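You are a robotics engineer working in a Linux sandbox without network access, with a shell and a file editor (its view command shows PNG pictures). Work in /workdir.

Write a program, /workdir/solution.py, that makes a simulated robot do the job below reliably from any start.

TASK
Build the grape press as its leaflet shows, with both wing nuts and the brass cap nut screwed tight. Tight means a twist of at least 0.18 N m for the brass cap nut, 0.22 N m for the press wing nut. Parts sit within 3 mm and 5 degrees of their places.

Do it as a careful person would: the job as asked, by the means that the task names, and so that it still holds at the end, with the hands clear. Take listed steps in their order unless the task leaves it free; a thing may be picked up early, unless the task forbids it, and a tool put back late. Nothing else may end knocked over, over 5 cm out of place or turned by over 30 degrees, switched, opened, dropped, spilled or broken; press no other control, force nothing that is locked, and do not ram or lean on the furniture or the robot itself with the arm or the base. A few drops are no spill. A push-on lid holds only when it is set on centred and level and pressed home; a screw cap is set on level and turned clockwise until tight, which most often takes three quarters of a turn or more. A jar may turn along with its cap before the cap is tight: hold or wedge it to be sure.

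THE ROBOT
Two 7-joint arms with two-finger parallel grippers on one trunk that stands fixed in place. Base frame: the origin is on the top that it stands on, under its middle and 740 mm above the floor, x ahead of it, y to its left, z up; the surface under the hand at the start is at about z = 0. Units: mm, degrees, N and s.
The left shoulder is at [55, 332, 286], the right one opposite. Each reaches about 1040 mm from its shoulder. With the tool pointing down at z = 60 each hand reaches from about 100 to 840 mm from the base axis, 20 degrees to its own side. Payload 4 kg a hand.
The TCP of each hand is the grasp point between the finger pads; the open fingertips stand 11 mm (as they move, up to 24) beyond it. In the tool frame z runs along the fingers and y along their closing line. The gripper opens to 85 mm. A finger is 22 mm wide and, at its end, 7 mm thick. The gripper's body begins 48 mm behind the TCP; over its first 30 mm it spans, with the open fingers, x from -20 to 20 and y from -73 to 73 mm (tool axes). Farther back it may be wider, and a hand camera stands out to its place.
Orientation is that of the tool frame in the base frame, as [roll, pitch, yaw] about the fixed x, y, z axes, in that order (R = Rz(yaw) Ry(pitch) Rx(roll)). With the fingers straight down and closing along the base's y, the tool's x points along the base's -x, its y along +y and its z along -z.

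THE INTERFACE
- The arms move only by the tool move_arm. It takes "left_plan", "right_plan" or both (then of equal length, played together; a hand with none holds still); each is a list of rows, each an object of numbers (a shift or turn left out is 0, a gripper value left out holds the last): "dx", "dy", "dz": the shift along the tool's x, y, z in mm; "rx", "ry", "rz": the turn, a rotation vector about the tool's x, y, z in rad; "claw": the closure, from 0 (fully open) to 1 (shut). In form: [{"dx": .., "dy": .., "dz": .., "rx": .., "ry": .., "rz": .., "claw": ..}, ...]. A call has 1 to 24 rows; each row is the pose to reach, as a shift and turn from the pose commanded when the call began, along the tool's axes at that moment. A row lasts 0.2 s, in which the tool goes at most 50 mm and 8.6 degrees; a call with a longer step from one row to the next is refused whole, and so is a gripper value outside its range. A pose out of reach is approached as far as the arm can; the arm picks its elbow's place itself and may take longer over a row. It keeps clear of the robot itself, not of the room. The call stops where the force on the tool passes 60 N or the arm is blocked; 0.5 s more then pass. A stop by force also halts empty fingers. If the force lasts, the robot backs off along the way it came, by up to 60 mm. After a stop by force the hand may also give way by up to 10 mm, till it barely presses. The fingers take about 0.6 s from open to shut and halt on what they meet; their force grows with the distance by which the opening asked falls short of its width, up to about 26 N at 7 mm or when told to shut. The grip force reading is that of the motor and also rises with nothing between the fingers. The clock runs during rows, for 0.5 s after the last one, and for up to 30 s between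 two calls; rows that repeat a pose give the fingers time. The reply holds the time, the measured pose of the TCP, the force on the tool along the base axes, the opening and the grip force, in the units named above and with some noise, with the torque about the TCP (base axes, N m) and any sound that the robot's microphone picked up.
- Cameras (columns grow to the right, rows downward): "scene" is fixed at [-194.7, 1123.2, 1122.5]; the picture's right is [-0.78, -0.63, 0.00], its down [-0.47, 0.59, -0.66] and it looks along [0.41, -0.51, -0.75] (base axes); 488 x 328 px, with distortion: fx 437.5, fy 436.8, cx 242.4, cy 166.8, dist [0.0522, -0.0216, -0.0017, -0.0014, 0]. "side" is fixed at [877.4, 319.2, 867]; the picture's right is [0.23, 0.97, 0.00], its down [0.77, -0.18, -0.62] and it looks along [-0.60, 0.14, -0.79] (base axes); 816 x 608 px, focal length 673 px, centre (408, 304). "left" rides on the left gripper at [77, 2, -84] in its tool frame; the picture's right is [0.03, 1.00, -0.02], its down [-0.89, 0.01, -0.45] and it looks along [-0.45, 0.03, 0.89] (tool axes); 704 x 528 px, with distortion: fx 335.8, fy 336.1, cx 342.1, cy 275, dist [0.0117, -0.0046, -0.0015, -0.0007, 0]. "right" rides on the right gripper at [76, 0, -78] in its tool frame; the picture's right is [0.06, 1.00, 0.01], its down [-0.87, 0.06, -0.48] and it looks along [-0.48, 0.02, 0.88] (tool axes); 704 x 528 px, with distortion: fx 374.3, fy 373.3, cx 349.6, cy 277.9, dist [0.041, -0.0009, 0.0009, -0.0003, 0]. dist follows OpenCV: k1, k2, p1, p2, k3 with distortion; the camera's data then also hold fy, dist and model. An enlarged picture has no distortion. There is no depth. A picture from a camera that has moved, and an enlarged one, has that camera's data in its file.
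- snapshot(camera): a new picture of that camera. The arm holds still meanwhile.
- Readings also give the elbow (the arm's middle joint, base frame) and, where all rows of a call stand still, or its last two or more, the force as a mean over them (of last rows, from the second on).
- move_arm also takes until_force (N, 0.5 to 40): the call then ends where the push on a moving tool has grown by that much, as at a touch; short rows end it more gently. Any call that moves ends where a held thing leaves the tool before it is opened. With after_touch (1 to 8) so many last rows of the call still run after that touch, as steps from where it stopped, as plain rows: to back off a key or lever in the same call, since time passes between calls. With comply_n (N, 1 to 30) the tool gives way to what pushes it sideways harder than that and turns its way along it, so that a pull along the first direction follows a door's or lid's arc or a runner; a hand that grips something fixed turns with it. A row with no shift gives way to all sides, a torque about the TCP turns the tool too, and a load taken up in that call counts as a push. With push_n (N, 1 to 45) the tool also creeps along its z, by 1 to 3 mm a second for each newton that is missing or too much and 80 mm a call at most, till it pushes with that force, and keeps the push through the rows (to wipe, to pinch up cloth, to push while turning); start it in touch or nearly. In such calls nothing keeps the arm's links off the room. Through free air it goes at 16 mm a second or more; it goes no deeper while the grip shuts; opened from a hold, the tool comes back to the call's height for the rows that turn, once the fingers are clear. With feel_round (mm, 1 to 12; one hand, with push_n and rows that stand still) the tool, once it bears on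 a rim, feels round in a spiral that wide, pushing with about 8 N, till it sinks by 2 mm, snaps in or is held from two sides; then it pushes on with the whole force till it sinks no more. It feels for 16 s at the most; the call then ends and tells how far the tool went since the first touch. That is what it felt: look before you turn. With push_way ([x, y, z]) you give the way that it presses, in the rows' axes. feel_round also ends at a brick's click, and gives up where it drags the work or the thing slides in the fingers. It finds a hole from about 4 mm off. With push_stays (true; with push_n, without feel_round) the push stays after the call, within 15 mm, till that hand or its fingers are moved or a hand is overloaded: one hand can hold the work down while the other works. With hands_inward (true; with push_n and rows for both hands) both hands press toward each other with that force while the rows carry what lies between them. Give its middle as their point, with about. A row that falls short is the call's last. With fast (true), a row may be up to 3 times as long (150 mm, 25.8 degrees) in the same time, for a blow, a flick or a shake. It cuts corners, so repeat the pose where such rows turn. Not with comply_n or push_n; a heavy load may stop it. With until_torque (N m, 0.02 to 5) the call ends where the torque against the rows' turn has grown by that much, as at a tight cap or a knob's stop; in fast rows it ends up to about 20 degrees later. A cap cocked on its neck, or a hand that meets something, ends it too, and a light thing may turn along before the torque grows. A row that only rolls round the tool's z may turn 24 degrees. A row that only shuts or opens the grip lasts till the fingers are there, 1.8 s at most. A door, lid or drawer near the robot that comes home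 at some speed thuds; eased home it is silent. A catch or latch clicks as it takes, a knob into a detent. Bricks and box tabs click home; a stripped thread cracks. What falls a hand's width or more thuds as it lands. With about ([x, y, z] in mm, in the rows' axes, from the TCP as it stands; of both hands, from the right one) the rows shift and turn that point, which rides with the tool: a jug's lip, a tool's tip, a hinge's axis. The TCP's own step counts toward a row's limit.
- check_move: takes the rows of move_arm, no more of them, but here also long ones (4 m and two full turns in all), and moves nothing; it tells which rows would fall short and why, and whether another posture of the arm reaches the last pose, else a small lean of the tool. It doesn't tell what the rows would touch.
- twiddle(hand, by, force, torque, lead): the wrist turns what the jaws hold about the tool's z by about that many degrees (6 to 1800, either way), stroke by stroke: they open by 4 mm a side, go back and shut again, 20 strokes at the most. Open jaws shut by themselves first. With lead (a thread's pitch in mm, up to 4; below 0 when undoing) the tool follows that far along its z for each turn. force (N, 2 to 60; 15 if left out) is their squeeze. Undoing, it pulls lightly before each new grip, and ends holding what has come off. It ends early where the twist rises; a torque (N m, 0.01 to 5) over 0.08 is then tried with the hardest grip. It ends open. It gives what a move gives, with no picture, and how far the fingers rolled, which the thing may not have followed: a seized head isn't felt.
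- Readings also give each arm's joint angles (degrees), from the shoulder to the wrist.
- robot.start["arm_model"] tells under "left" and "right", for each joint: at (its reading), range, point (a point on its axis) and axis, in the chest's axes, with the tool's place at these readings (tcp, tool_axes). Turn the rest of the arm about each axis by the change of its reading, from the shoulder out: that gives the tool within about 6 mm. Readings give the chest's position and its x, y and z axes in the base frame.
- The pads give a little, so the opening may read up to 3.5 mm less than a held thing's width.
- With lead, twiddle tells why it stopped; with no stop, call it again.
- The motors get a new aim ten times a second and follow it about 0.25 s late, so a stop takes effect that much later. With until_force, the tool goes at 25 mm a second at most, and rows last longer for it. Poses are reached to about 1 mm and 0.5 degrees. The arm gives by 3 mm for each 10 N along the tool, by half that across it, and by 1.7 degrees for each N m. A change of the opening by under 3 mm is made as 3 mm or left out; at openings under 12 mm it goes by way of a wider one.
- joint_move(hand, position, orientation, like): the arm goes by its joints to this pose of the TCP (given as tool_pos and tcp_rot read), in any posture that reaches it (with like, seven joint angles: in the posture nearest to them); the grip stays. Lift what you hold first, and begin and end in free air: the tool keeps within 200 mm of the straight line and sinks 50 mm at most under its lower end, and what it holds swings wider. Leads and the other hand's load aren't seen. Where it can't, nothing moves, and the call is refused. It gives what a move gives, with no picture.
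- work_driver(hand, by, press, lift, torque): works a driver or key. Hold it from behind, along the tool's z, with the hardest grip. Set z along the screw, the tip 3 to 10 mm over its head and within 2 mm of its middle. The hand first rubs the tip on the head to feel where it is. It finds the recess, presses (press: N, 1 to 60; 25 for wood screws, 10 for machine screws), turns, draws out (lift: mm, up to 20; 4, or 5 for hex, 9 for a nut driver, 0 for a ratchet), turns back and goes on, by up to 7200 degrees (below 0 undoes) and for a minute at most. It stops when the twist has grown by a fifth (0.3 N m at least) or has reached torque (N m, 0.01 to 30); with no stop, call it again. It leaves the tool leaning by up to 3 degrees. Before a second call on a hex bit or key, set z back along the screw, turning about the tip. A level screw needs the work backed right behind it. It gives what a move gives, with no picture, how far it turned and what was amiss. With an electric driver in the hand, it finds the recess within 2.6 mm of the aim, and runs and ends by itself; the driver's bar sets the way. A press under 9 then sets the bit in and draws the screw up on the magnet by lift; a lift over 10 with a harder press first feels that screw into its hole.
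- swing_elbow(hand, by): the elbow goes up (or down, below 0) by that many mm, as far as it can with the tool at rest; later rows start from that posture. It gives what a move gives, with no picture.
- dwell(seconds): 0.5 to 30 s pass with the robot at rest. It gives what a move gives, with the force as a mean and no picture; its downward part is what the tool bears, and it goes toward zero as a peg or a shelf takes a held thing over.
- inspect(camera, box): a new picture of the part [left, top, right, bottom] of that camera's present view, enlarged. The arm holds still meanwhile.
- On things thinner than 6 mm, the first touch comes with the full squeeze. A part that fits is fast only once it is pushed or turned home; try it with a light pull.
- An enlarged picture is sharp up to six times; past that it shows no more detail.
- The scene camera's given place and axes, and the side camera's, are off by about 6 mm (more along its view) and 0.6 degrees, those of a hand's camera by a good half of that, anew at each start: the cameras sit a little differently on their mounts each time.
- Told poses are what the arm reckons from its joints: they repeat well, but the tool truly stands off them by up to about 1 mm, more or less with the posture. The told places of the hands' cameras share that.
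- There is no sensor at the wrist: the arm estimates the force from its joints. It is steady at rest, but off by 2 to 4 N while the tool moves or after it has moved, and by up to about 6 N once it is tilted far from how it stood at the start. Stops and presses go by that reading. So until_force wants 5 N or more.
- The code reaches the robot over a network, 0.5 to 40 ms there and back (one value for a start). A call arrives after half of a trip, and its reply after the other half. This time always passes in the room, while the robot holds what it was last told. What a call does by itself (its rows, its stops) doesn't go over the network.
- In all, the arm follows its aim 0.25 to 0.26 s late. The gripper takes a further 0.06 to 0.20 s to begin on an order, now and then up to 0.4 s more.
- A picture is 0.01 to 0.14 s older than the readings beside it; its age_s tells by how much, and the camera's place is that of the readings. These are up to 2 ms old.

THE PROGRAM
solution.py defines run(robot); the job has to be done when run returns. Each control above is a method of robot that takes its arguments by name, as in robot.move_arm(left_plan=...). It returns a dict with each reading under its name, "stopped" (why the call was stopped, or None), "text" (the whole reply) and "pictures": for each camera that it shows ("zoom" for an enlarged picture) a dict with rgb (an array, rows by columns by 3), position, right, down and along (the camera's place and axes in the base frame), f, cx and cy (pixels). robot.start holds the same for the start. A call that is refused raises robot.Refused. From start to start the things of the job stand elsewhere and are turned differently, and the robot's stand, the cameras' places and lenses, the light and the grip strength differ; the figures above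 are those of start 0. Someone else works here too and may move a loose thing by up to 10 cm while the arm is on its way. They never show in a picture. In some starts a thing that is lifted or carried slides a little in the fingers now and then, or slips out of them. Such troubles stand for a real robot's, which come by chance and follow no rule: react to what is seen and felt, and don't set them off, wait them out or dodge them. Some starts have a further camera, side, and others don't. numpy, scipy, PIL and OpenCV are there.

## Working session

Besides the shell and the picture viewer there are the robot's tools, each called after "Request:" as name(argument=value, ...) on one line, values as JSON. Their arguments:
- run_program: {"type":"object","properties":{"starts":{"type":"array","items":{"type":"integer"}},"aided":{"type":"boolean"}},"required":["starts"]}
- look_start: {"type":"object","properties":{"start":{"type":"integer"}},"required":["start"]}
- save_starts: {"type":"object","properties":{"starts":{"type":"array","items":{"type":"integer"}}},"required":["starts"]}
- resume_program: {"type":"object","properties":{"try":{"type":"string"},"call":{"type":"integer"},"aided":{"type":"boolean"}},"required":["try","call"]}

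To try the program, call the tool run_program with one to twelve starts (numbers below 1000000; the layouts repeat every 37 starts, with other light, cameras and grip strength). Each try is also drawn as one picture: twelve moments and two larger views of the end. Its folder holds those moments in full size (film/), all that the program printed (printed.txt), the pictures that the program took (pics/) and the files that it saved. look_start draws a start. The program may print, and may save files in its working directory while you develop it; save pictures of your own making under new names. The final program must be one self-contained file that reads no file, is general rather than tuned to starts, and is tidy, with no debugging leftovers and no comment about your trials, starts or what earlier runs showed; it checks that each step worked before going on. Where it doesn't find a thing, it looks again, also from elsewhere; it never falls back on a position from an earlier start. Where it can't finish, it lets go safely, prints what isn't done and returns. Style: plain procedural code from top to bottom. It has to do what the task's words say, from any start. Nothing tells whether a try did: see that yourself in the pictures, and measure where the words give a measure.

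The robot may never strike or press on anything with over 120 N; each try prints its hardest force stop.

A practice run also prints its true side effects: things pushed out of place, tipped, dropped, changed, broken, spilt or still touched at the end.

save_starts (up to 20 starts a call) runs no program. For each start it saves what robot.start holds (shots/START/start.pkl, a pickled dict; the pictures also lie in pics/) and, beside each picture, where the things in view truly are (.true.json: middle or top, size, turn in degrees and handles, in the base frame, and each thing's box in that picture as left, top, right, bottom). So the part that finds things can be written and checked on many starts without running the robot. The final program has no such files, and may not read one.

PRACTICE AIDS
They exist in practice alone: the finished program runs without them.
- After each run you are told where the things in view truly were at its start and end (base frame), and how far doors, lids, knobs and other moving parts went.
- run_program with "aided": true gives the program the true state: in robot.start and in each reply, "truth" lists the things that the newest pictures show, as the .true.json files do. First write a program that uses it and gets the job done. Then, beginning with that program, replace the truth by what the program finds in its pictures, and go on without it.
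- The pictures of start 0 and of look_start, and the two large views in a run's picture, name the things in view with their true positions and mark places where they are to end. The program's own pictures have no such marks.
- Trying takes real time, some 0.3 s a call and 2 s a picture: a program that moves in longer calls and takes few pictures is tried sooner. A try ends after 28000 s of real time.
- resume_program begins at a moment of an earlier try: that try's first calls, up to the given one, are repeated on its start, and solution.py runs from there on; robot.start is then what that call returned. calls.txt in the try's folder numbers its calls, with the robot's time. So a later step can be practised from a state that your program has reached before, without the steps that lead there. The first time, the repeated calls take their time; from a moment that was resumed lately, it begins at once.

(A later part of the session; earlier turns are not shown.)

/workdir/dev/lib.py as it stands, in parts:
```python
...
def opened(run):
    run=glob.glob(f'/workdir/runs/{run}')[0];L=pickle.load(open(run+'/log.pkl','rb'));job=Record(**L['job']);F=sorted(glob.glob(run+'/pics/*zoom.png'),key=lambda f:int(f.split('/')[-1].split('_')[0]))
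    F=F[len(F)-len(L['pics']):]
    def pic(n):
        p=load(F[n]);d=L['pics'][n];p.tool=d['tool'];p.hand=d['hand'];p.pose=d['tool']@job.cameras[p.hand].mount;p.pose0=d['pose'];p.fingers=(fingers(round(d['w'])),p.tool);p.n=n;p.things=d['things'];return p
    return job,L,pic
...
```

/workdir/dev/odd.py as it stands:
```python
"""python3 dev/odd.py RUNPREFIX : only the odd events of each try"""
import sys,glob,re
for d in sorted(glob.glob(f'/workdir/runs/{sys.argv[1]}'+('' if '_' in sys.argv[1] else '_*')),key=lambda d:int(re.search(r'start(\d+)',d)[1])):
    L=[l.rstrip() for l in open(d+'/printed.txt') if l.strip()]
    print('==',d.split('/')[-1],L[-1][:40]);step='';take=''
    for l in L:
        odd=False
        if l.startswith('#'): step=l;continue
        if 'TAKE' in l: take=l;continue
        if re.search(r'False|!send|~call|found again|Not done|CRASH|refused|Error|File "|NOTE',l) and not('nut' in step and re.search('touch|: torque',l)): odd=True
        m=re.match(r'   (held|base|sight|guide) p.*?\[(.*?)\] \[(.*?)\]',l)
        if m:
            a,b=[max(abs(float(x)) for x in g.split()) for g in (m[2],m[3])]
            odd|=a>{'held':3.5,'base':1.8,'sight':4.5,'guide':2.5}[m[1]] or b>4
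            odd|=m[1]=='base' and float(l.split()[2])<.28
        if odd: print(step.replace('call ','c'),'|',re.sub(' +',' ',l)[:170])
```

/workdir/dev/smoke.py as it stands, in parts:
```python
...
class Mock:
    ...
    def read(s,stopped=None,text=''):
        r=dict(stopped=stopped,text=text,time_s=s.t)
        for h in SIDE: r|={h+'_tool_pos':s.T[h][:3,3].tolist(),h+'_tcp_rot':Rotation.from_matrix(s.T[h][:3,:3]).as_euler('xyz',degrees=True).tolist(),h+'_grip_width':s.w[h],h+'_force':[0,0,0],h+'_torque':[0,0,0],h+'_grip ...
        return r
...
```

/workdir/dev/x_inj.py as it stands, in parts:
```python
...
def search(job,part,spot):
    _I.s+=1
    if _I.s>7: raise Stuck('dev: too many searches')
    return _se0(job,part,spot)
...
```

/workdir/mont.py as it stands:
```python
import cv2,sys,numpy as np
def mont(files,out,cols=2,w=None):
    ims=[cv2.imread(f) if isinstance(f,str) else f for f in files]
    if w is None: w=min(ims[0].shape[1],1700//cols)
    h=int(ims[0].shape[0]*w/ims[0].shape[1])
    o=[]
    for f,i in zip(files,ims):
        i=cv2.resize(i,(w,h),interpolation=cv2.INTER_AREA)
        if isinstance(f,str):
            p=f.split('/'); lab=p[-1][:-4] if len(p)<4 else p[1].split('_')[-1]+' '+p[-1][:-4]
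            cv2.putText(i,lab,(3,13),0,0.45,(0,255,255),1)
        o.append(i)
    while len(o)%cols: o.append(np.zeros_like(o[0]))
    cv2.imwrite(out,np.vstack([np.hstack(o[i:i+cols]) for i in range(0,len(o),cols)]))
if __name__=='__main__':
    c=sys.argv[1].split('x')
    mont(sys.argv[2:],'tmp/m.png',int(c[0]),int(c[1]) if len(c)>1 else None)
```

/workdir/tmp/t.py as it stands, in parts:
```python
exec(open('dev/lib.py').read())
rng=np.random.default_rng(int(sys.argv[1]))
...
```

Request:
run_program(starts=[31,32,33,34,35,36])

```text
start 31: the program ran to its end; ended at 2190 s after 938 calls; force stops 0; side effects: none; picture: runs/047_start31/film.png
truly, at the start (base frame, mm): grape press base middle [240.0, -62.0, 86.0], turned 1.0 degrees; strainer disc middle [223.0, -322.0, 6.0], turned 4.0 degrees; oak stave middle [518.0, 281.0, 51.0], turned 19.0 degrees; oak stave middle [531.0, 244.0, 51.0], turned 19.0 degrees; oak stave middle [544.0, 206.0, 51.0], turned 19.0 degrees; oak stave middle [556.0, 168.0, 51.0], turned 19.0 degrees; oak stave middle [569.0, 131.0, 51.0], turned 19.0 degrees; oak stave middle [459.0, 261.0, 51.0], turned 19.0 degrees; oak stave middle [472.0, 224.0, 51.0], turned 19.0 degrees; oak stave middle [485.0, 186.0, 51.0], turned 19.0 degrees; oak stave middle [497.0, 149.0, 51.0], turned -161.0 degrees; oak stave middle [510.0, 111.0, 51.0], turned -163.0 degrees; basket hoop middle [399.0, -327.0, 10.0], turned 64.0 degrees; press crossbar middle [196.0, 127.0, 42.0], turned 5.0 degrees; spindle handle middle [453.0, -5.0, 1.0], turned -141.0 degrees; thick washer middle [511.0, -171.0, -2.0], turned 10.0 degrees
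truly, at the end (base frame, mm): grape press base middle [240.0, -62.0, 86.0], turned 1.0 degrees; strainer disc middle [240.0, -52.0, 34.0], turned -68.0 degrees; oak stave middle [224.0, -105.0, 70.0], turned -17.0 degrees; oak stave middle [309.0, 121.0, 8.0], turned 50.0 degrees; oak stave middle [295.0, -51.0, 70.0], turned 91.0 degrees; oak stave middle [197.0, -85.0, 70.0], turned -53.0 degrees; oak stave middle [283.0, -19.0, 70.0], turned 127.0 degrees; oak stave middle [285.0, -83.0, 70.0], turned -125.0 degrees; oak stave middle [222.0, -1.0, 70.0], turned -161.0 degrees; oak stave middle [255.0, 0.0, 70.0], turned -17.0 degrees; oak stave middle [257.0, -102.0, 70.0], turned 19.0 degrees; oak stave middle [195.0, -20.0, 70.0], turned -125.0 degrees; basket hoop middle [241.0, -52.0, 120.0], turned -179.0 degrees; press crossbar middle [240.0, -52.0, 151.0], turned 1.0 degrees; spindle handle middle [452.0, -6.0, 1.0], turned -142.0 degrees; thick washer middle [336.0, -50.0, 164.0], turned 17.0 degrees

start 32: the program ran to its end; ended at 2425 s after 1140 calls; force stops 0; side effects: none; picture: runs/047_start32/film.png
truly, at the start (base frame, mm): grape press base middle [328.0, 49.0, 84.0], turned -102.0 degrees; strainer disc middle [185.0, -215.0, 5.0], turned 64.0 degrees; oak stave middle [247.0, 285.0, 50.0], turned 84.0 degrees; oak stave middle [285.0, 281.0, 50.0], turned 84.0 degrees; oak stave middle [324.0, 278.0, 50.0], turned 84.0 degrees; oak stave middle [363.0, 274.0, 50.0], turned 84.0 degrees; oak stave middle [401.0, 270.0, 50.0], turned 84.0 degrees; oak stave middle [241.0, 224.0, 50.0], turned 84.0 degrees; oak stave middle [279.0, 221.0, 50.0], turned -99.0 degrees; oak stave middle [318.0, 217.0, 50.0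], turned -98.0 degrees; oak stave middle [357.0, 213.0, 50.0], turned 84.0 degrees; oak stave middle [395.0, 209.0, 50.0], turned 84.0 degrees; basket hoop middle [427.0, -241.0, 9.0], turned -104.0 degrees; press crossbar middle [535.0, 194.0, 41.0], turned -109.0 degrees; spindle handle middle [459.0, -152.0, 1.0], turned -32.0 degrees; thick washer middle [193.0, -65.0, -2.0], turned 142.0 degrees
truly, at the end (base frame, mm): grape press base middle [328.0, 49.0, 84.0], turned -102.0 degrees; strainer disc middle [338.0, 46.0, 33.0], turned -105.0 degrees; oak stave middle [291.0, 73.0, 68.0], turned -120.0 degrees; oak stave middle [298.0, 11.0, 68.0], turned -48.0 degrees; oak stave middle [360.0, -2.0, 68.0], turned 24.0 degrees; oak stave middle [384.0, 20.0, 68.0], turned 60.0 degrees; oak stave middle [391.0, 52.0, 68.0], turned -83.0 degrees; oak stave middle [348.0, 99.0, 68.0], turned -12.0 degrees; oak stave middle [327.0, -6.0, 68.0], turned 168.0 degrees; oak stave middle [316.0, 95.0, 68.0], turned -156.0 degrees; oak stave middle [376.0, 82.0, 68.0], turned 132.0 degrees; oak stave middle [285.0, 41.0, 68.0], turned 96.0 degrees; basket hoop middle [338.0, 47.0, 118.0], turned -102.0 degrees; press crossbar middle [338.0, 47.0, 147.0], turned -102.0 degrees; spindle handle middle [338.0, 47.0, 180.0], turned 78.0 degrees; thick washer middle [357.0, 138.0, 161.0], turned -110.0 degrees

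start 33: the program ran to its end; ended at 554 s after 199 calls; force stops 0; side effects: none; picture: runs/047_start33/film.png
truly, at the start (base frame, mm): grape press base middle [197.0, -22.0, 84.0], turned -56.0 degrees; strainer disc middle [72.0, -196.0, 2.0], turned 72.0 degrees; oak stave middle [504.0, 273.0, 48.0], turned -49.0 degrees; oak stave middle [474.0, 247.0, 48.0], turned -49.0 degrees; oak stave middle [444.0, 221.0, 48.0], turned -46.0 degrees; oak stave middle [413.0, 195.0, 48.0], turned -49.0 degrees; oak stave middle [383.0, 168.0, 48.0], turned 130.0 degrees; oak stave middle [463.0, 321.0, 48.0], turned -49.0 degrees; oak stave middle [433.0, 295.0, 48.0], turned -49.0 degrees; oak stave middle [402.0, 269.0, 48.0], turned -49.0 degrees; oak stave middle [372.0, 243.0, 48.0], turned -49.0 degrees; oak stave middle [341.0, 216.0, 48.0], turned -49.0 degrees; basket hoop middle [452.0, -213.0, 6.0], turned -43.0 degrees; press crossbar middle [179.0, 167.0, 39.0], turned 30.0 degrees; spindle handle middle [329.0, 69.0, -3.0], turned 103.0 degrees; thick washer middle [294.0, -325.0, -6.0], turned 59.0 degrees
truly, at the end (base frame, mm): grape press base middle [197.0, -22.0, 84.0], turned -56.0 degrees; strainer disc middle [94.0, -149.0, 2.0], turned 72.0 degrees; oak stave middle [504.0, 273.0, 48.0], turned -49.0 degrees; oak stave middle [474.0, 247.0, 48.0], turned -49.0 degrees; oak stave middle [444.0, 221.0, 48.0], turned -46.0 degrees; oak stave middle [413.0, 195.0, 48.0], turned -49.0 degrees; oak stave middle [383.0, 168.0, 48.0], turned 130.0 degrees; oak stave middle [463.0, 321.0, 48.0], turned -49.0 degrees; oak stave middle [433.0, 295.0, 48.0], turned -49.0 degrees; oak stave middle [402.0, 269.0,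 48.0], turned -49.0 degrees; oak stave middle [372.0, 243.0, 48.0], turned -49.0 degrees; oak stave middle [341.0, 216.0, 48.0], turned -49.0 degrees; basket hoop middle [452.0, -213.0, 6.0], turned -43.0 degrees; press crossbar middle [179.0, 167.0, 39.0], turned 30.0 degrees; spindle handle middle [329.0, 69.0, -3.0], turned 103.0 degrees; thick washer middle [294.0, -325.0, -6.0], turned 59.0 degrees

start 34: the program ran to its end; ended at 3237 s after 1311 calls; force stops 0; side effects: none; picture: runs/047_start34/film.png
truly, at the start (base frame, mm): grape press base middle [326.0, 1.0, 98.0], turned -78.0 degrees; strainer disc middle [276.0, -245.0, 11.0], turned -82.0 degrees; oak stave middle [148.0, 273.0, 60.0], turned 86.0 degrees; oak stave middle [191.0, 270.0, 60.0], turned 86.0 degrees; oak stave middle [234.0, 268.0, 60.0], turned 86.0 degrees; oak stave middle [277.0, 265.0, 60.0], turned 86.0 degrees; oak stave middle [320.0, 262.0, 60.0], turned 86.0 degrees; oak stave middle [144.0, 206.0, 60.0], turned 86.0 degrees; oak stave middle [187.0, 203.0, 60.0], turned -97.0 degrees; oak stave middle [230.0, 200.0, 60.0], turned 86.0 degrees; oak stave middle [272.0, 198.0, 60.0], turned -94.0 degrees; oak stave middle [315.0, 195.0, 60.0], turned 83.0 degrees; basket hoop middle [454.0, -250.0, 16.0], turned -66.0 degrees; press crossbar middle [580.0, 217.0, 50.0], turned -153.0 degrees; spindle handle middle [506.0, -65.0, 6.0], turned -38.0 degrees; thick washer middle [103.0, -1.0, 3.0], turned 76.0 degrees
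truly, at the end (base frame, mm): grape press base middle [326.0, 1.0, 98.0], turned -78.0 degrees; strainer disc middle [338.0, 4.0, 42.0], turned -53.0 degrees; oak stave middle [419.0, 177.0, 4.0], turned 165.0 degrees; oak stave middle [361.0, 57.0, 81.0], turned -24.0 degrees; oak stave middle [389.0, 33.0, 81.0], turned 120.0 degrees; oak stave middle [381.0, -36.0, 81.0], turned -132.0 degrees; oak stave middle [313.0, -51.0, 81.0], turned 156.0 degrees; oak stave middle [325.0, 61.0, 81.0], turned 12.0 degrees; oak stave middle [278.0, 10.0, 81.0], turned -96.0 degrees; oak stave middle [293.0, 43.0, 81.0], turned 48.0 degrees; oak stave middle [286.0, -26.0, 81.0], turned -60.0 degrees; oak stave middle [350.0, -53.0, 81.0], turned 11.0 degrees; basket hoop middle [338.0, 4.0, 135.0], turned -78.0 degrees; press crossbar middle [338.0, 3.0, 168.0], turned 102.0 degrees; spindle handle middle [338.0, 3.0, 204.0], turned -79.0 degrees; thick washer middle [315.0, 105.0, 183.0], turned 31.0 degrees

start 35: the program ran to its end; ended at 2791 s after 1175 calls; force stops 0; side effects: none; picture: runs/047_start35/film.png
truly, at the start (base frame, mm): grape press base middle [356.0, 39.0, 92.0], turned -85.0 degrees; strainer disc middle [111.0, -69.0, 8.0], turned 69.0 degrees; oak stave middle [468.0, 176.0, 55.0], turned 165.0 degrees; oak stave middle [478.0, 216.0, 55.0], turned 165.0 degrees; oak stave middle [489.0, 255.0, 55.0], turned 165.0 degrees; oak stave middle [500.0, 295.0, 55.0], turned 165.0 degrees; oak stave middle [497.0, 319.0, 55.0], turned 167.0 degrees; oak stave middle [530.0, 178.0, 55.0], turned 167.0 degrees; oak stave middle [541.0, 199.0, 55.0], turned 167.0 degrees; oak stave middle [552.0, 238.0, 55.0], turned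 165.0 degrees; oak stave middle [562.0, 278.0, 55.0], turned -15.0 degrees; oak stave middle [573.0, 318.0, 55.0], turned 165.0 degrees; basket hoop middle [425.0, -228.0, 12.0], turned -99.0 degrees; press crossbar middle [308.0, 306.0, 46.0], turned 166.0 degrees; spindle handle middle [503.0, -30.0, 3.0], turned 76.0 degrees; thick washer middle [200.0, -234.0, 0.0], turned 155.0 degrees
truly, at the end (base frame, mm): grape press base middle [356.0, 39.0, 92.0], turned -85.0 degrees; strainer disc middle [367.0, 40.0, 37.0], turned 94.0 degrees; oak stave middle [477.0, 179.0, 56.0], turned 164.0 degrees; oak stave middle [167.0, -86.0, 1.0], turned 10.0 degrees; oak stave middle [404.0, -3.0, 75.0], turned -139.0 degrees; oak stave middle [422.0, 26.0, 75.0], turned 76.0 degrees; oak stave middle [362.0, 96.0, 75.0], turned 5.0 degrees; oak stave middle [372.0, -17.0, 75.0], turned -175.0 degrees; oak stave middle [396.0, 88.0, 75.0], turned 149.0 degrees; oak stave middle [311.0, 52.0, 75.0], turned 77.0 degrees; oak stave middle [315.0, 18.0, 75.0], turned -67.0 degrees; oak stave middle [330.0, 82.0, 75.0], turned 41.0 degrees; basket hoop middle [367.0, 39.0, 127.0], turned -85.0 degrees; press crossbar middle [367.0, 40.0, 158.0], turned 95.0 degrees; spindle handle middle [368.0, 40.0, 193.0], turned -85.0 degrees; thick washer middle [375.0, -60.0, 172.0], turned -159.0 degrees

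start 36: the program ran to its end; ended at 2755 s after 1219 calls; force stops 0; side effects: none; picture: runs/047_start36/film.png
truly, at the start (base frame, mm): grape press base middle [268.0, 93.0, 87.0], turned 152.0 degrees; strainer disc middle [181.0, -163.0, 2.0], turned -99.0 degrees; oak stave middle [256.0, 362.0, 50.0], turned 91.0 degrees; oak stave middle [298.0, 363.0, 50.0], turned -92.0 degrees; oak stave middle [340.0, 364.0, 50.0], turned 91.0 degrees; oak stave middle [381.0, 364.0, 50.0], turned 91.0 degrees; oak stave middle [423.0, 365.0, 50.0], turned 91.0 degrees; oak stave middle [257.0, 297.0, 50.0], turned 91.0 degrees; oak stave middle [299.0, 297.0, 50.0], turned 91.0 degrees; oak stave middle [341.0, 298.0, 50.0], turned 91.0 degrees; oak stave middle [382.0, 298.0, 50.0], turned 91.0 degrees; oak stave middle [424.0, 299.0, 50.0], turned 91.0 degrees; basket hoop middle [435.0, -163.0, 7.0], turned 153.0 degrees; press crossbar middle [643.0, 337.0, 40.0], turned 27.0 degrees; spindle handle middle [503.0, -14.0, -3.0], turned -175.0 degrees; thick washer middle [276.0, -121.0, -6.0], turned 119.0 degrees
truly, at the end (base frame, mm): grape press base middle [268.0, 93.0, 87.0], turned 151.0 degrees; strainer disc middle [263.0, 84.0, 32.0], turned -14.0 degrees; oak stave middle [238.0, 135.0, 70.0], turned 25.0 degrees; oak stave middle [273.0, 141.0, 70.0], turned 169.0 degrees; oak stave middle [305.0, 124.0, 70.0], turned 134.0 degrees; oak stave middle [287.0, 32.0, 70.0], turned 25.0 degrees; oak stave middle [252.0, 27.0, 70.0], turned 169.0 degrees; oak stave middle [313.0, 56.0, 70.0], turned -119.0 degrees; oak stave middle [221.0, 44.0, 70.0], turned 133.0 degrees; oak stave middle [320.0, 91.0, 70.0], turned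 -82.0 degrees; oak stave middle [205.0, 76.0, 70.0], turned 97.0 degrees; oak stave middle [213.0, 111.0, 70.0], turned 61.0 degrees; basket hoop middle [263.0, 84.0, 123.0], turned 151.0 degrees; press crossbar middle [263.0, 84.0, 155.0], turned -29.0 degrees; spindle handle middle [263.0, 84.0, 190.0], turned -28.0 degrees; thick washer middle [352.0, 35.0, 169.0], turned -101.0 degrees
```

```bash
cd /workdir; python3 dev/odd.py 047_start31 | cut -c1-190 | head -60; python3 dev/odd.py 047_start33 | cut -c1-190 | head -30
```

```text
== 047_start31 [t2190 w2137 p279] END
#2 c120 stave |  ~call 134 heard: thud
#2 c120 stave |  !send c136 t279.2 left 16 INJECTED drop (359.2 68.2 359.5 y52.5 l0.1)
#2 c120 stave | [t358 w336 p54] NOTE search [359. 68.] p44 0.35/0.8 [255 93 0] L85 p48 0.27/0.7 [253 93 -1] L90 p51 0.26/0.7 [254 87 19] L60
#2 c120 stave | [t440 w418 p64] NOTE search [179. 68.] p54 0.44/0.6 [312 118 7] L90 p58 0.32/0.6 [313 118 8] L90 p61 0.29/0.7 [253 92 -4] L90
#2 c120 stave | [t464 w474 p68] NOTE search [ 359. -112.] p64 0.17/0.8 [447 49 7] L90
#2 c120 stave | [t553 w551 p75] NOTE search [359. 248.] p68 0.27/0.8 [316 126 16] L95 p72 0.22/0.7 [315 124 12] L91
#2 c120 stave | [t613 w615 p82] NOTE search [539. 68.] p75 0.25/1.0 [636 62 45] L108 p79 0.12/1.0 [637 59 45] L108
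#2 c120 stave | [t648 w675 p86] NOTE search [ 179. -112.] p82 0.20/0.8 [ 254 -169 13] L88
#2 c120 stave | [t701 w752 p90] NOTE search [179. 248.] p86 0.22/1.0 [ 81 235 -2] L90
#2 c120 stave |  NOTE GAVE UP dev: too many searches
#9 c400 stave |  ~call 414 heard: thud
#9 c400 stave |  !send c416 t950.7 left 11 INJECTED drop (481.6 73.7 359.7 y-0.7 l0.2)
#9 c400 stave | [t1032 w1017 p138] NOTE search [482. 74.] p128 0.60/1.0 [563 67 2] L87 p132 0.30/1.0 [563 67 -1] L90 p135 0.62/1.0 [563 67 1] L93
#9 c400 stave | [t1032 w1017 p138] found again stave (534.3 29.8 3.2 y-38.5 l92.7)
#9 c400 stave |  held p141 0.56 sh 0.95 [ 0.1 -9. 0.4] [-3.3 0.1 0.1] w 0.2
#9 c400 stave |  sight p142 False 0.07 sh 1.00 [-0.8 -4. 0.8] [ 4.8 -0.6 0.2]
#9 c400 stave | [t1135 w1112 p150] NOTE search [390. 73.] p143 0.67/1.0 [399 121 -1] L90 p147 0.50/1.0 [399 122 1] L89
#9 c400 stave | [t1135 w1112 p150] found again stave (407.3 168.0 0.1 y-9.7 l89.3)
#9 c400 stave | [t1267 w1274 p159] NOTE search [390. 73.] p152 0.59/1.0 [390 72 0] L89 p156 0.44/1.0 [390 72 0] L89
#9 c400 stave | [t1267 w1274 p159] found again stave (420.9 37.0 -0.9 y41.3 l89.2)
#13 c650 washer |  ~call 663 heard: thud
#13 c650 washer |  !send c665 t1483.7 right 8 INJECTED drop (396.9 -88.7 360.1 y59.3 l0.1)
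#13 c650 washer | [t1501 w1525 p195] NOTE search [397. -89.] p191 0.21/0.8 [ 256 -179 5] L108
#13 c650 washer | [t1575 w1596 p202] NOTE search [217. -89.] p195 0.34/0.5 [344 106 7] L113 p199 0.09/1.0 [343 106 7] L113
#13 c650 washer | [t1664 w1669 p215] NOTE search [ 397. -269.] p202 0.39/0.6 [ 460 -431 31] L73 p206 0.18/1.0 [ 462 -434 31] L73 p209 0.25/1.0 [ 400 -422 6] L90 p212 0.30/1.0 [ 375 -436 9]
#13 c650 washer | [t1756 w1743 p228] NOTE search [397. 91.] p215 0.24/1.0 [283 140 6] L90 p219 0.24/1.0 [278 140 7] L90 p222 0.20/1.0 [307 129 78] L91 p225 0.12/1.0 [319 125 118] L87
#13 c650 washer | [t1810 w1788 p235] NOTE search [577. -89.] p228 0.47/1.0 [468 -93 4] L90 p232 0.51/1.0 [468 -93 3] L90
#13 c650 washer | [t1810 w1788 p235] found again washer (471.8 -90.5 3.3 y-58.1 l90.0)
#13 c650 washer |  !send c794 t1845.8 left 10 until_force row 10: touch (202.6 168.3 20.5 y-18.4 l34.6)
#13 c650 washer | [t1904 w1876 p244] NOTE search [190. 173.] p237 0.65/1.0 [197 174 -2] L0 p241 0.44/1.0 [197 175 -2] L0
#13 c650 washer | [t1904 w1876 p244] found again washer (197.2 174.7 -6.4 y179.9 l0.0)
#14 c841 washer |  took t1963.6 False w 14.0 0.0 [0.6, 0.0, -0.7]
#14 c841 washer |  sight p252 False 0.02 sh 1.00 [0.9 0.2 0. ] [-0. -0. -0.]
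#14 c841 washer | [t2033 w1991 p260] NOTE search [ 427. -176.] p253 0.63/1.0 [ 469 -245 -2] L0 p257 0.61/1.0 [ 469 -244 3] L4
#14 c841 washer | [t2033 w1991 p260] found again washer (469.6 -244.7 -1.6 y-0.4 l4.2)
#14 c841 washer |  took t2033.3 False w 61.7 0.1 [0.9, -1.0, 1.2]
#14 c841 washer |  took t2049.1 False w 14.5 0.0 [0.5, 0.2, 0.7]
#14 c841 washer |  sight p262 True 0.70 sh 1.00 [ 1.4 -11.5 -1.3] [ 0. 0. -0.]
#14 c841 washer |  took t2058.9 False w 61.7 0.0 [0.6, 0.5, -1.0]
#14 c841 washer |  ~call 903 heard: thud
#14 c841 washer |  !send c903 t2077.9 right 18 row 10: the held thing left the tool (342.4 -138.4 360.3 y-32.1 l0.4)
#14 c841 washer | [t2128 w2074 p272] NOTE search [ 343. -138.] p265 0.39/1.0 [ 260 -142 73] L75 p269 0.12/1.0 [ 261 -140 73] L75
#14 c841 washer | [t2179 w2129 p279] NOTE search [ 163. -138.] p272 0.55/1.0 [ 85 -262 -2] L0 p276 0.54/1.0 [ 85 -262 -3] L0
#14 c841 washer | [t2179 w2129 p279] found again washer (84.7 -262.1 -7.0 y-0.1 l0.0)
#14 c841 washer |  NOTE GAVE UP the washer is out of reach
#14 c841 washer | Not done, as the washer is out of reach. Still to be fitted: handle, wing nut, wing nut, washer, cap nut
== 047_start33 [t554 w477 p73] END
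#0 c62 strainer |  took t150.3 False w 13.2 0.1 [-0.2, 0.4, -0.3]
#0 c62 strainer |  sight p32 False 0.02 sh 1.00 [-3.2 -1.4 -0.1] [ 0. -0. -0.]
#0 c62 strainer | [t239 w221 p40] NOTE search [ 72. -196.] p33 0.35/1.0 [ 95 -149 -4] L0 p37 0.43/1.0 [ 96 -148 -2] L0
#0 c62 strainer | [t288 w257 p47] NOTE search [-108. -196.] p40 0.43/0.5 [ 97 -147 4] L3 p44 0.38/1.0 [ 97 -147 2] L3
#0 c62 strainer | [t314 w287 p51] NOTE search [ 72. -376.] p47 0.16/1.0 [ 60 -329 -1] L0
#0 c62 strainer |  refused joint_move it found no way there; nothing moved
#0 c62 strainer | [t399 w347 p58] NOTE search [ 72. -16.] p51 0.48/1.0 [ 95 -148 -3] L0 p55 0.41/1.0 [ 95 -147 -3] L0
#0 c62 strainer | [t464 w396 p65] NOTE search [ 252. -196.] p58 0.41/0.9 [ 96 -150 -4] L0 p62 0.39/1.0 [ 95 -149 -4] L0
#0 c62 strainer | [t500 w433 p69] NOTE search [-108. -376.] p65 0.12/0.8 [ 61 -329 -1] L0
#0 c62 strainer | [t542 w471 p73] NOTE search [-108. -16.] p69 0.08/1.0 [-168 76 -4] L0
#0 c62 strainer |  NOTE GAVE UP dev: too many searches
#0 c62 strainer | Not done, as dev: too many searches. Still to be fitted: crossbar, hoop, strainer, handle, wing nut, wing nut, washer, washer, cap nut, stave, stave, stave, stave, stave,
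```

```bash
cd /workdir && for s in 32 34; do python3 dev/odd.py 047_start$s | grep -v -e '~call' | sed 's/^#\([0-9]*\) c[0-9]* /\1 /;s/NOTE //' | cut -c1-170 | head -60; done
```

```text
== 047_start32 [t2425 w2813 p278] END
0 strainer |  held p37 0.54 sh 0.83 [ 0.2 -0.1 -4.3] [ 0.1 -0.6 -0. ] w -0.2
3 stave |  held p63 0.64 sh 0.92 [ 0.1 0.2 -5.5] [1. 0. 0.2] w 0.0
8 stave |  !send c316 t532.4 left 24 INJECTED drop (400.7 206.0 359.9 y-31.6 l0.1)
8 stave | [t595 w574 p98] search [401. 206.] p91 0.33/1.0 [399 222 70] L0 p95 0.34/1.0 [399 221 72] L0
8 stave | [t595 w574 p98] found again stave (398.8 221.3 25.4 y133.1 l0.1)
10 stave |  !send c398 t688.0 right 6 INJECTED drop (379.0 54.3 359.9 y64.8 l0.3)
10 stave | [t764 w768 p119] search [379. 55.] p112 0.65/1.0 [448 110 -3] L89 p116 0.53/1.0 [449 110 0] L89
10 stave | [t764 w768 p119] found again stave (411.0 136.9 -1.1 y54.5 l88.5)
10 stave | [t904 w912 p128] search [488. -28.] p121 0.71/1.0 [487 -27 -2] L90 p125 0.57/1.0 [487 -27 1] L90
10 stave | [t904 w912 p128] found again stave (483.5 19.0 1.1 y-175.2 l90.4)
10 stave |  sight p132 False 0.14 sh 1.00 [1.2 6. 0.4] [-5.6 0.3 2.6]
10 stave |  !send c492 t968.3 right 13 row 9 (row 9: joint 1, 6 at its end (1 is at the shoulder); short by 18.0 mm and 5.0 degrees) (326.6 -126.0 384.0 y48.9 l19.3) [175
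10 stave | [t1013 w1015 p140] search [ 87. -153.] p133 0.46/1.0 [ 138 -146 0] L90 p137 0.38/1.0 [ 139 -146 1] L90
10 stave | [t1013 w1015 p140] found again stave (184.6 -140.6 0.7 y97.2 l90.0)
10 stave |  sight p144 False 0.07 sh 1.00 [ 1.1 -2.3 0.6] [ 6. 3.1 -2.2]
10 stave | [t1137 w1126 p152] search [487. -28.] p145 0.59/1.0 [515 16 -2] L91 p149 0.57/1.0 [516 16 -1] L91
10 stave | [t1137 w1126 p152] found again stave (540.2 55.3 -1.0 y-32.2 l90.5)
14 washer |  !send c684 t1339.7 left 12 INJECTED drop (299.2 -178.2 361.0 y-8.1 l0.3)
14 washer | [t1397 w1375 p191] search [ 300. -178.] p184 0.62/1.0 [ 289 -179 -2] L0 p188 0.55/1.0 [ 289 -178 -3] L0
14 washer | [t1397 w1375 p191] found again washer (289.1 -177.9 -7.1 y-0.1 l0.0)
15 wing nut |  !send c744 t1466.5 right 24 INJECTED drop (313.4 147.2 359.1 y70.9 l0.3)
15 wing nut | [t1533 w1497 p206] search [313. 148.] p199 0.39/1.0 [270 151 2] L124 p203 0.33/1.0 [270 151 0] L124
15 wing nut | [t1533 w1497 p206] found again wing nut (277.6 150.6 5.3 y88.0 l55.9)
15 wing nut | [t1646 w1602 p215] search [ 363. -103.] p208 0.51/1.0 [ 364 -108 3] L0 p212 0.42/1.0 [ 364 -108 4] L0
15 wing nut | [t1646 w1602 p215] found again wing nut (363.9 -108.0 -4.9 y37.4 l0.0)
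15 wing nut |  sight p217 True 0.68 sh 1.00 [-0.5 0.5 -0.3] [ 0. -0. 9.5]
== 047_start34 [t3237 w3575 p355] END
0 strainer |  !send c85 t196.6 left 8 row 6: the held thing left the tool (276.5 -245.5 250.0 y9.8 l0.1)
0 strainer |  sight p36 True 0.75 sh 1.00 [ 0.6 -4.8 -1.1] [ 0. 0. -0.]
3 stave |  held p59 0.45 sh 0.92 [-0.2 -0. -6.4] [0.1 0.1 0.1] w -0.3
6 stave |  !send c250 t417.1 right 7 INJECTED drop (284.5 147.6 358.6 y85.3 l0.4)
6 stave | [t430 w457 p79] search [284. 148.] p75 0.12/0.5 [461 31 4] L90
6 stave | [t538 w549 p86] search [284. 328.] p79 0.50/1.0 [314 306 28] L117 p83 0.28/1.0 [315 306 29] L117
6 stave | [t578 w602 p90] search [104. 148.] p86 0.14/0.8 [-19 26 14] L90
6 stave | [t622 w677 p94] search [284. -32.] p90 0.18/0.6 [261 92 14] L90
6 stave | [t721 w770 p101] search [464. 148.] p94 0.23/0.9 [588 78 26] L60 p98 0.05/1.0 [592 77 26] L60
6 stave | [t784 w829 p108] search [104. 328.] p101 0.24/1.0 [ 54 430 3] L90 p105 0.17/1.0 [ 54 430 3] L90
6 stave | [t851 w889 p115] search [464. 328.] p108 0.44/0.8 [315 306 29] L63 p112 0.49/1.0 [315 305 28] L118
6 stave | [t851 w889 p115] found again stave (301.4 261.8 51.7 y165.6 l62.3)
8 stave |  !send c424 t1030.4 right 9 INJECTED drop (342.3 68.6 359.0 y62.6 l0.2)
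8 stave | [t1095 w1199 p136] search [342. 68.] p129 0.46/0.8 [375 169 14] L90 p133 0.40/1.0 [376 168 15] L90
8 stave | [t1095 w1199 p136] found again stave (343.4 129.0 14.6 y129.2 l90.0)
8 stave | [t1227 w1353 p145] search [486. 53.] p138 0.71/1.0 [489 50 6] L90 p142 0.40/1.0 [489 49 8] L90
8 stave | [t1227 w1353 p145] found again stave (501.3 0.0 7.5 y-165.7 l89.6)
8 stave |  sight p145 True 0.38 sh 1.00 [-0.3 0.6 -0.5] [-2.6 -0.1 5. ]
8 stave |  sight p149 False 0.09 sh 1.00 [-1.4 -1.9 0.3] [-0.2 0.4 7. ]
8 stave | [t1348 w1464 p157] search [487. 53.] p150 0.73/1.0 [522 0 7] L90 p154 0.41/1.0 [522 0 6] L90
8 stave | [t1348 w1464 p157] found again stave (482.7 32.5 6.1 y50.7 l89.9)
8 stave |  sight p161 False 0.02 sh 1.00 [1.4 0.7 0.1] [ 4.6 -1.3 -4.7]
8 stave | [t1456 w1569 p169] search [487. 53.] p162 0.65/1.0 [507 3 5] L92 p166 0.38/1.0 [507 3 11] L90
8 stave | [t1456 w1569 p169] found again stave (525.1 -44.6 11.4 y20.6 l90.0)
8 stave |  sight p169 True 0.54 sh 1.00 [-0.1 -0.1 0.8] [-4.9 0.2 -2.9]
8 stave |  held p172 0.54 sh 0.99 [-0.2 5.7 0. ] [ 2.2 -0. 1.3] w 0.2
10 stave |  sight p191 True 0.69 sh 0.79 [-0.3 6. -1.2] [ 0.6 0. -0.1]
10 stave |  took t1623.5 False w 56.6 0.2 [-0.7, 0.8, 0.4]
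10 stave |  sight p196 False 0.14 sh 1.00 [0.9 0.2 0.1] [-5.4 2. 1.6]
10 stave | [t1724 w1800 p204] search [487. 53.] p197 0.56/1.0 [488 110 5] L90 p201 0.53/1.0 [488 109 5] L89
10 stave | [t1724 w1800 p204] found again stave (488.0 160.3 4.5 y-0.2 l89.3)
10 stave |  sight p204 True 0.51 sh 1.00 [-0. -0.1 0.1] [1.7 0.1 4.4]
10 stave |  held p207 0.55 sh 1.00 [ 1. -31.4 4.8] [-18.5 -0.5 0.4] w 0.2
10 stave |  sight p208 False 0.07 sh 1.00 [-1.4 -2.5 0.2] [-3.5 0.9 -1.6]
10 stave | [t1834 w1913 p216] search [487. 53.] p209 0.62/1.0 [488 110 6] L89 p213 0.46/0.9 [488 110 6] L91
10 stave | [t1834 w1913 p216] found again stave (487.5 59.3 7.1 y-0.5 l91.1)
10 stave |  sight p220 False 0.03 sh 1.00 [-2.9 0.1 0.3] [-0.3 1.2 3.3]
10 stave | [t1941 w2015 p228] search [412. 128.] p221 0.57/1.0 [420 182 5] L89 p225 0.38/1.0 [420 182 3] L89
10 stave | [t1941 w2015 p228] found again stave (431.3 232.3 2.7 y-12.6 l89.2)
10 stave | [t2048 w2117 p240] search [419. 183.] p230 0.67/1.0 [421 185 5] L90 p234 0.30/1.0 [421 186 5] L91 p237 0.27/0.7 [512 197 58] L92
10 stave | [t2115 w2185 p247] search [599. 183.] p240 0.50/0.7 [422 185 6] L90 p244 0.35/1.0 [421 185 4] L90
10 stave | [t2115 w2185 p247] found again stave (408.8 135.7 4.1 y-13.9 l90.0)
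10 stave |  held p250 0.61 sh 0.86 [-0.3 8.8 -0.1] [3.2 0.2 0.1] w -0.1
10 stave |  sight p251 False 0.08 sh 1.00 [2.4 4.5 1.2] [-0.8 0.9 1.2]
10 stave | [t2231 w2291 p259] search [487. 53.] p252 0.68/1.0 [491 108 6] L90 p256 0.48/1.0 [491 108 5] L90
10 stave | [t2231 w2291 p259] found again stave (494.8 159.0 4.8 y176.2 l89.6)
10 stave |  sight p263 False 0.08 sh 0.86 [2.9 3.6 0.4] [-5.8 -1.8 3.8]
10 stave | [t2333 w2395 p271] search [487. 53.] p264 0.63/1.0 [484 109 7] L89 p268 0.43/0.9 [484 109 7] L90
10 stave | [t2333 w2395 p271] found again stave (487.6 57.7 6.7 y-175.4 l89.9)
10 stave |  sight p275 False 0.04 sh 1.00 [ 2.6 -0.6 0.1] [-5.3 1.1 2.3]
10 stave |  GAVE UP dev: too many searches
11 hoop |  held p280 0.61 sh 0.73 [ 0.1 -0.7 -4.6] [-1.3 0.2 -0.1] w -0.0
11 hoop |  pressed p282 0.65 [-0.2 0.5 0.5] [ 0.4 -0.3 0. ] w 5.1
12 crossbar |  sight p284 True 0.58 sh 0.96 [-0.1 2.6 0. ] [ -0.1 0.1 -10.3]
12 crossbar |  took t2451.6 False w 48.5 0.1 [-0.8, 0.8, -0.1]
13 washer |  !send c1039 t2504.3 left 5 INJECTED drop (287.0 63.4 359.9 y-26.4 l0.2)
13 washer | [t2566 w2668 p300] search [289. 62.] p293 0.58/0.9 [135 4 4] L0 p297 0.56/1.0 [134 4 4] L0
13 washer | [t2566 w2668 p300] found again washer (134.2 4.1 -0.5 y0.0 l0.0)
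16 wing nut |  !send c1231 t2856.7 left 19 INJECTED drop (331.4 -108.1 359.2 y47.5 l0.4)
```

```bash
cd /workdir && for s in 35 36; do python3 dev/odd.py 047_start$s | grep -v -e '~call' | sed 's/^#\([0-9]*\) c[0-9]* /\1 /;s/NOTE //' | cut -c1-170 | head -60; done
```

```text
== 047_start35 [t2791 w3192 p308] END
7 stave |  !send c253 t430.8 left 6 INJECTED drop (425.0 113.9 358.6 y-20.3 l0.3)
7 stave | [t517 w496 p85] search [425. 114.] p75 0.40/0.5 [602 32 4] L88 p79 0.15/1.0 [593 32 8] L90 p82 0.22/1.0 [600 -51 40] L30
7 stave | [t596 w575 p92] search [605. 114.] p85 0.22/1.0 [659 118 1] L90 p89 0.06/1.0 [660 119 0] L90
7 stave | [t700 w673 p102] search [425. 294.] p92 0.34/0.6 [522 397 -1] L90 p96 0.10/0.8 [522 399 1] L90 p99 0.06/0.7 [513 170 23] L60
7 stave | [t765 w760 p109] search [245. 114.] p102 0.22/0.8 [261 -5 46] L82 p106 0.08/1.0 [256 -8 46] L82
7 stave | [t885 w853 p122] search [425. -66.] p109 0.36/0.5 [588 9 36] L109 p113 0.04/1.0 [589 9 36] L109 p116 0.29/1.0 [605 -24 41] L30 p119 0.14/1.0 [566 -84 17] L91
7 stave | [t912 w892 p126] search [605. -66.] p122 0.20/1.0 [631 7 61] L94
7 stave | [t982 w960 p130] search [605. 294.] p126 0.14/0.7 [519 395 22] L60
7 stave |  GAVE UP dev: too many searches
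8 stave |  !send c422 t1025.2 right 20 INJECTED drop (430.2 110.0 358.4 y49.1 l0.1)
8 stave | [t1087 w1054 p139] search [430. 110.] p132 0.52/1.0 [491 116 5] L89 p136 0.34/1.0 [492 116 1] L91
8 stave | [t1087 w1054 p139] found again stave (539.4 125.9 1.8 y101.9 l91.1)
8 stave |  !send c456 t1151.2 right 10 until_force row 10: touch (203.1 -89.4 28.0 y165.7 l25.9)
8 stave | [t1212 w1201 p148] search [168. -86.] p141 0.51/1.0 [167 -86 -1] L90 p145 0.35/1.0 [167 -85 -1] L90
8 stave | [t1212 w1201 p148] found again stave (213.2 -100.9 -0.6 y-108.3 l90.0)
8 stave |  sight p152 False 0.08 sh 1.00 [-2.2 -2.4 0.4] [-5.1 1.1 -2.4]
8 stave | [t1337 w1315 p160] search [492. 89.] p153 0.56/0.8 [524 122 18] L111 p157 0.37/1.0 [524 122 17] L68
8 stave | [t1337 w1315 p160] found again stave (496.9 84.7 -1.2 y145.5 l68.5)
8 stave |  sight p160 False 0.06 sh 1.00 [-0.4 -0.5 1.2] [1.6 4.2 1.4]
8 stave | [t1444 w1438 p168] search [524. 122.] p161 0.64/1.0 [527 88 1] L92 p165 0.34/1.0 [527 88 0] L92
8 stave | [t1444 w1438 p168] found again stave (496.0 50.6 1.4 y140.0 l91.7)
8 stave |  took t1443.6 False w 57.8 0.0 [-0.5, -1.4, -1.5]
8 stave | [t1595 w1600 p177] search [168. -87.] p170 0.52/1.0 [168 -87 -1] L89 p174 0.26/1.0 [169 -87 2] L90
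8 stave | [t1676 w1678 p187] search [348. -87.] p177 0.45/0.8 [168 -87 0] L90 p181 0.25/1.0 [168 -88 1] L90 p184 0.03/0.9 [ 423 -219 22] L60
8 stave | [t1745 w1739 p194] search [-12. -87.] p187 0.50/0.8 [168 -87 1] L88 p191 0.30/1.0 [168 -88 0] L90
8 stave |  GAVE UP dev: too many searches
11 hoop |  sight p206 True 0.65 sh 0.99 [-0.9 0.4 1.5] [ 0.1 -0. 5.8]
15 wing nut |  !send c799 t2006.2 left 24 INJECTED drop (282.6 -133.0 359.9 y-106.2 l0.0)
18 cap nut |  !send c1073 t2494.5 left 7 INJECTED drop (351.0 5.9 359.7 y16.5 l0.2)
18 cap nut | [t2562 w2821 p292] search [352. 6.] p285 0.62/1.0 [313 -72 4] L0 p289 0.57/1.0 [313 -71 6] L2
18 cap nut | [t2562 w2821 p292] found again cap nut (313.5 -70.5 -0.2 y1.4 l2.3)
18 cap nut |  tight False None
18 cap nut |  sight p300 False 0.11 sh 1.00 [ 3.2 -0.8 0. ] [ 0. -0.5 0. ]
18 cap nut | [t2756 w3043 p308] search [367. 40.] p301 0.55/0.8 [327 27 125] L27 p305 0.46/0.8 [328 28 127] L27
18 cap nut | [t2756 w3043 p308] found again cap nut (324.9 26.7 121.3 y177.8 l26.9)
18 cap nut |  GAVE UP the cap nut is out of reach
18 cap nut | Not done, as the cap nut is out of reach. Still to be fitted: cap nut
== 047_start36 [t2756 w3206 p294] END
2 stave |  !send c125 t250.8 left 7 INJECTED drop (337.9 167.7 359.7 y-13.0 l0.1)
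2 stave | [t322 w304 p47] search [337. 168.] p40 0.58/1.0 [319 222 -3] L90 p44 0.43/1.0 [320 222 -3] L90
2 stave | [t322 w304 p47] found again stave (270.4 216.5 -3.3 y-83.6 l90.0)
2 stave | [t478 w466 p56] search [514. 185.] p49 0.66/1.0 [514 185 -3] L90 p53 0.49/1.0 [514 185 -4] L90
2 stave | [t478 w466 p56] found again stave (467.0 171.3 -4.1 y-73.5 l90.3)
5 stave |  !send c303 t660.8 left 8 INJECTED drop (374.7 227.7 359.1 y-86.3 l0.3)
5 stave | [t728 w720 p88] search [375. 227.] p81 0.40/1.0 [380 260 28] L57 p85 0.46/1.0 [380 261 28] L124
5 stave | [t728 w720 p88] found again stave (371.4 300.8 55.6 y-89.6 l56.4)
5 stave | [t880 w884 p97] search [513. 184.] p90 0.67/1.0 [492 179 -4] L90 p94 0.56/1.0 [492 179 -3] L90
5 stave | [t880 w884 p97] found again stave (516.0 135.3 -2.8 y-151.5 l90.3)
5 stave |  !send c376 t908.2 right 4 row 4: the held thing left the tool (513.1 139.7 53.8 y119.8 l40.9)
5 stave | [t1000 w984 p106] search [493. 178.] p99 0.72/1.0 [495 176 -3] L90 p103 0.61/1.0 [495 176 -3] L91
5 stave | [t1000 w984 p106] found again stave (471.3 220.0 -2.0 y-151.5 l90.6)
5 stave |  !send c420 t1040.3 right 7 row 7: the held thing left the tool (111.3 -163.0 121.1 y6.3 l59.6)
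5 stave |  sight p110 False 0.09 sh 1.00 [-0.5 -2.6 -0.2] [6.1 1. 3.8]
5 stave | [t1128 w1086 p118] search [ 88. -166.] p111 0.56/1.0 [ 142 -160 -4] L90 p115 0.52/1.0 [ 142 -159 -6] L91
5 stave | [t1128 w1086 p118] found again stave (92.9 -164.5 -4.9 y96.2 l91.2)
5 stave |  sight p122 False 0.06 sh 1.00 [-2.1 -1.6 0.3] [ 0.1 0.6 -0.5]
5 stave | [t1232 w1198 p130] search [388. -41.] p123 0.63/1.0 [335 -58 -4] L92 p127 0.51/1.0 [335 -58 -2] L90
5 stave | [t1232 w1198 p130] found again stave (287.6 -73.3 -1.9 y107.7 l90.1)
5 stave |  !send c496 t1253.1 left 4 row 4: the held thing left the tool (377.7 -43.2 53.5 y-163.2 l48.3)
5 stave | [t1328 w1299 p139] search [334. -58.] p132 0.64/1.0 [337 -56 -5] L91 p136 0.59/1.0 [337 -56 -1] L90
5 stave | [t1328 w1299 p139] found again stave (383.7 -40.1 -1.5 y108.7 l89.8)
11 hoop |  held p184 0.57 sh 0.78 [ 0.2 0.2 -6.9] [ 0.9 -0.1 0.1] w -0.1
11 hoop |  pressed p186 0.53 [-0.2 0.6 2.2] [-0.2 -0.5 0.2] w 4.9
11 hoop |  pressed p187 0.53 [-0.4 0. -0.4] [-0.1 -0.2 -0.2] w 4.9
14 washer |  took t1755.3 False w 14.7 0.1 [-0.5, -0.7, -0.1]
14 washer |  sight p203 False 0.03 sh 1.00 [-0.8 -0.6 -0.1] [ 0. 0. -0.]
14 washer | [t1844 w1836 p211] search [170. -59.] p204 0.63/1.0 [230 -74 -4] L0 p208 0.49/1.0 [230 -73 -5] L0
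14 washer | [t1844 w1836 p211] found again washer (230.1 -73.4 -9.6 y-0.0 l0.0)
14 washer |  took t1843.8 False w 59.9 0.1 [0.8, -2.0, 0.6]
16 wing nut |  !send c968 t2111.1 left 10 INJECTED drop (317.0 -29.4 359.4 y4.1 l0.4)
16 wing nut | [t2180 w2284 p247] search [317. -29.] p240 0.43/0.8 [ 312 -198 0] L0 p244 0.61/1.0 [ 313 -199 -1] L0
16 wing nut | [t2180 w2284 p247] found again wing nut (312.6 -198.7 -10.7 y47.6 l0.0)
16 wing nut |  held p254 0.71 sh 0.92 [-0.2 -0.3 0.2] [-0.4 0.2 9.8] w -0.5
17 handle |  refused joint_move it found no way there; nothing moved
17 handle |  refused joint_move it found no way there; nothing moved
17 handle |  !send c1139 t2440.5 left 7 INJECTED drop (362.0 30.4 359.3 y-13.4 l0.1)
17 handle | [t2501 w2740 p281] search [362. 31.] p274 0.45/1.0 [428 17 -3] L0 p278 0.40/1.0 [428 17 -3] L0
17 handle | [t2501 w2740 p281] found again handle (428.0 17.3 -10.2 y-51.2 l0.2)
```

```bash
cd /workdir && cat > tmp/a.py <<'E'
import re,glob,numpy as np
exec(open('dev/lib.py').read())
for s in (31,32,34,35,36):
    job,LL,pic=opened(f'047_start{s}')
    L=[l.rstrip() for l in open(f'runs/047_start{s}/printed.txt') if l.strip()]
    idx=[i for i,l in enumerate(L) if 'TAKE' in l]+[len(L)]
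    for a,b in zip(idx,idx[1:]):
        m=re.search(r'TAKE stave \(.* l([\d.]+)\) (\w+) cost ([\d.]+) w (\d+) tilt (-?\d+) .* -> \((\S+) (\S+) (\S+) y\S+ l(\S+)\)',L[a])
        if not m or float(m[1])<20 or float(m[8])<60: continue
        B=L[a:b];h=[l for l in B if l.startswith('   held')]
        if not h: continue
        n=int(re.search(r'p(\d+)',h[0])[1]);T=LL['pics'][n]['tool'];fw=T[:2,2]/norm(T[:2,2])
        ok=[l for l in B if l.startswith('   sight')][-1].split()[2]
        f=[re.search(r'search \[(.*?)\] p\d+ \S+ \[(.*?)\]',l) for l in B if 'search' in l]
        d=''
        if f: d=np.array(f[0][2].split(),float)[:2]-np.array(f[0][1].split(),float);d='fell fw %.0f'%(d@fw)
        print(s,m[2],m[3],'tilt',m[5],'lean',m[9],'camz %.1f'%T[2,0],re.sub(' +',' ',h[0]),[l for l in B if 'short' in l][0].strip(),'touch' if any('touch' in l for l in B) else '',ok,d)
E
python3 tmp/a.py
```

```text
31 left 22.7 tilt -40 lean 47.3 camz -0.7  held p141 0.56 sh 0.95 [ 0.1 -9. 0.4] [-3.3 0.1 0.1] w 0.2 short 0.0 [0.3 0.2]  False fell fw -49
31 right 19.0 tilt -40 lean 50.8 camz -0.8  held p162 0.70 sh 0.87 [ 0.3 -0.3 -0.7] [ 0.5 -0.2 -0.6] w 0.2 short -0.2 [-0.1  0.7]  True 
32 right 19.8 tilt -32 lean 58.4 camz -0.9  held p131 0.47 sh 0.96 [ 0.1 0.2 -0.3] [-2.4 -0.2 -1.4] w 0.0 short 1.3 [-0.4 -0.3]  False fell fw -51
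32 left 19.5 tilt -40 lean 50.0 camz -0.8  held p143 0.60 sh 0.94 [ 1.2 0.8 -0.2] [ 3.4 -0.6 0.5] w 0.0 short 0.2 [-0.2 -0.2]  False fell fw -52
32 left 18.5 tilt -48 lean 42.5 camz -0.7  held p155 0.52 sh 0.95 [ 0.3 -1. -0. ] [ 0.3 0. -2. ] w 0.0 short -0.0 [-0.6 -0.1]  True 
34 right 20.1 tilt -40 lean 50.4 camz -0.8  held p148 0.61 sh 0.95 [-0.9 2.2 0.5] [ 2. 0.6 -2.8] w 0.5 short 0.4 [ 0.5 -0.4]  False fell fw -60
34 right 22.1 tilt -32 lean 58.1 camz -0.8  held p160 0.51 sh 1.00 [ 0.7 1.6 -0.1] [ 0.1 -0.5 0.6] w 0.2 short 0.2 [0.3 0.9]  False fell fw -54
34 right 21.0 tilt -32 lean 58.0 camz -0.8  held p172 0.54 sh 0.99 [-0.2 5.7 0. ] [ 2.2 -0. 1.3] w 0.2 short 1.1 [ 1.3 -0.4]  True 
34 left 22.3 tilt -40 lean 50.0 camz -0.8  held p177 0.45 sh 0.82 [ 2.7 0.4 -0.3] [0.1 0.5 0.9] w -0.3 short 0.4 [-0.2 -0.7]  True 
34 left 21.7 tilt -32 lean 57.3 camz -0.8  held p207 0.55 sh 1.00 [ 1. -31.4 4.8] [-18.5 -0.5 0.4] w 0.2 short 0.8 [-0.2  0.3]  False fell fw -57
34 left 20.4 tilt -32 lean 56.9 camz -0.8  held p219 0.47 sh 0.88 [ 0.5 -2.3 0.6] [ 1. -0.3 -0.4] w -0.1 short 1.9 [0.6 0.1]  False fell fw -50
34 left 20.2 tilt -32 lean 58.0 camz -0.8  held p250 0.61 sh 0.86 [-0.3 8.8 -0.1] [3.2 0.2 0.1] w -0.1 short 1.0 [ 0.  -0.2]  False fell fw -55
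34 left 20.8 tilt -32 lean 57.6 camz -0.8  held p262 0.62 sh 0.97 [-1.6 0.8 -0.5] [-1. 1. -1.6] w 0.2 short 0.9 [ 0.6 -0.2]  False fell fw -56Traceback (most recent call last):
  File "/workdir/tmp/a.py", line 16, in <module>
    if f: d=np.array(f[0][2].split(),float)[:2]-np.array(f[0][1].split(),float);d='fell fw %.0f'%(d@fw)
                     ~~~~^^^
TypeError: 'NoneType' object is not subscriptable
```

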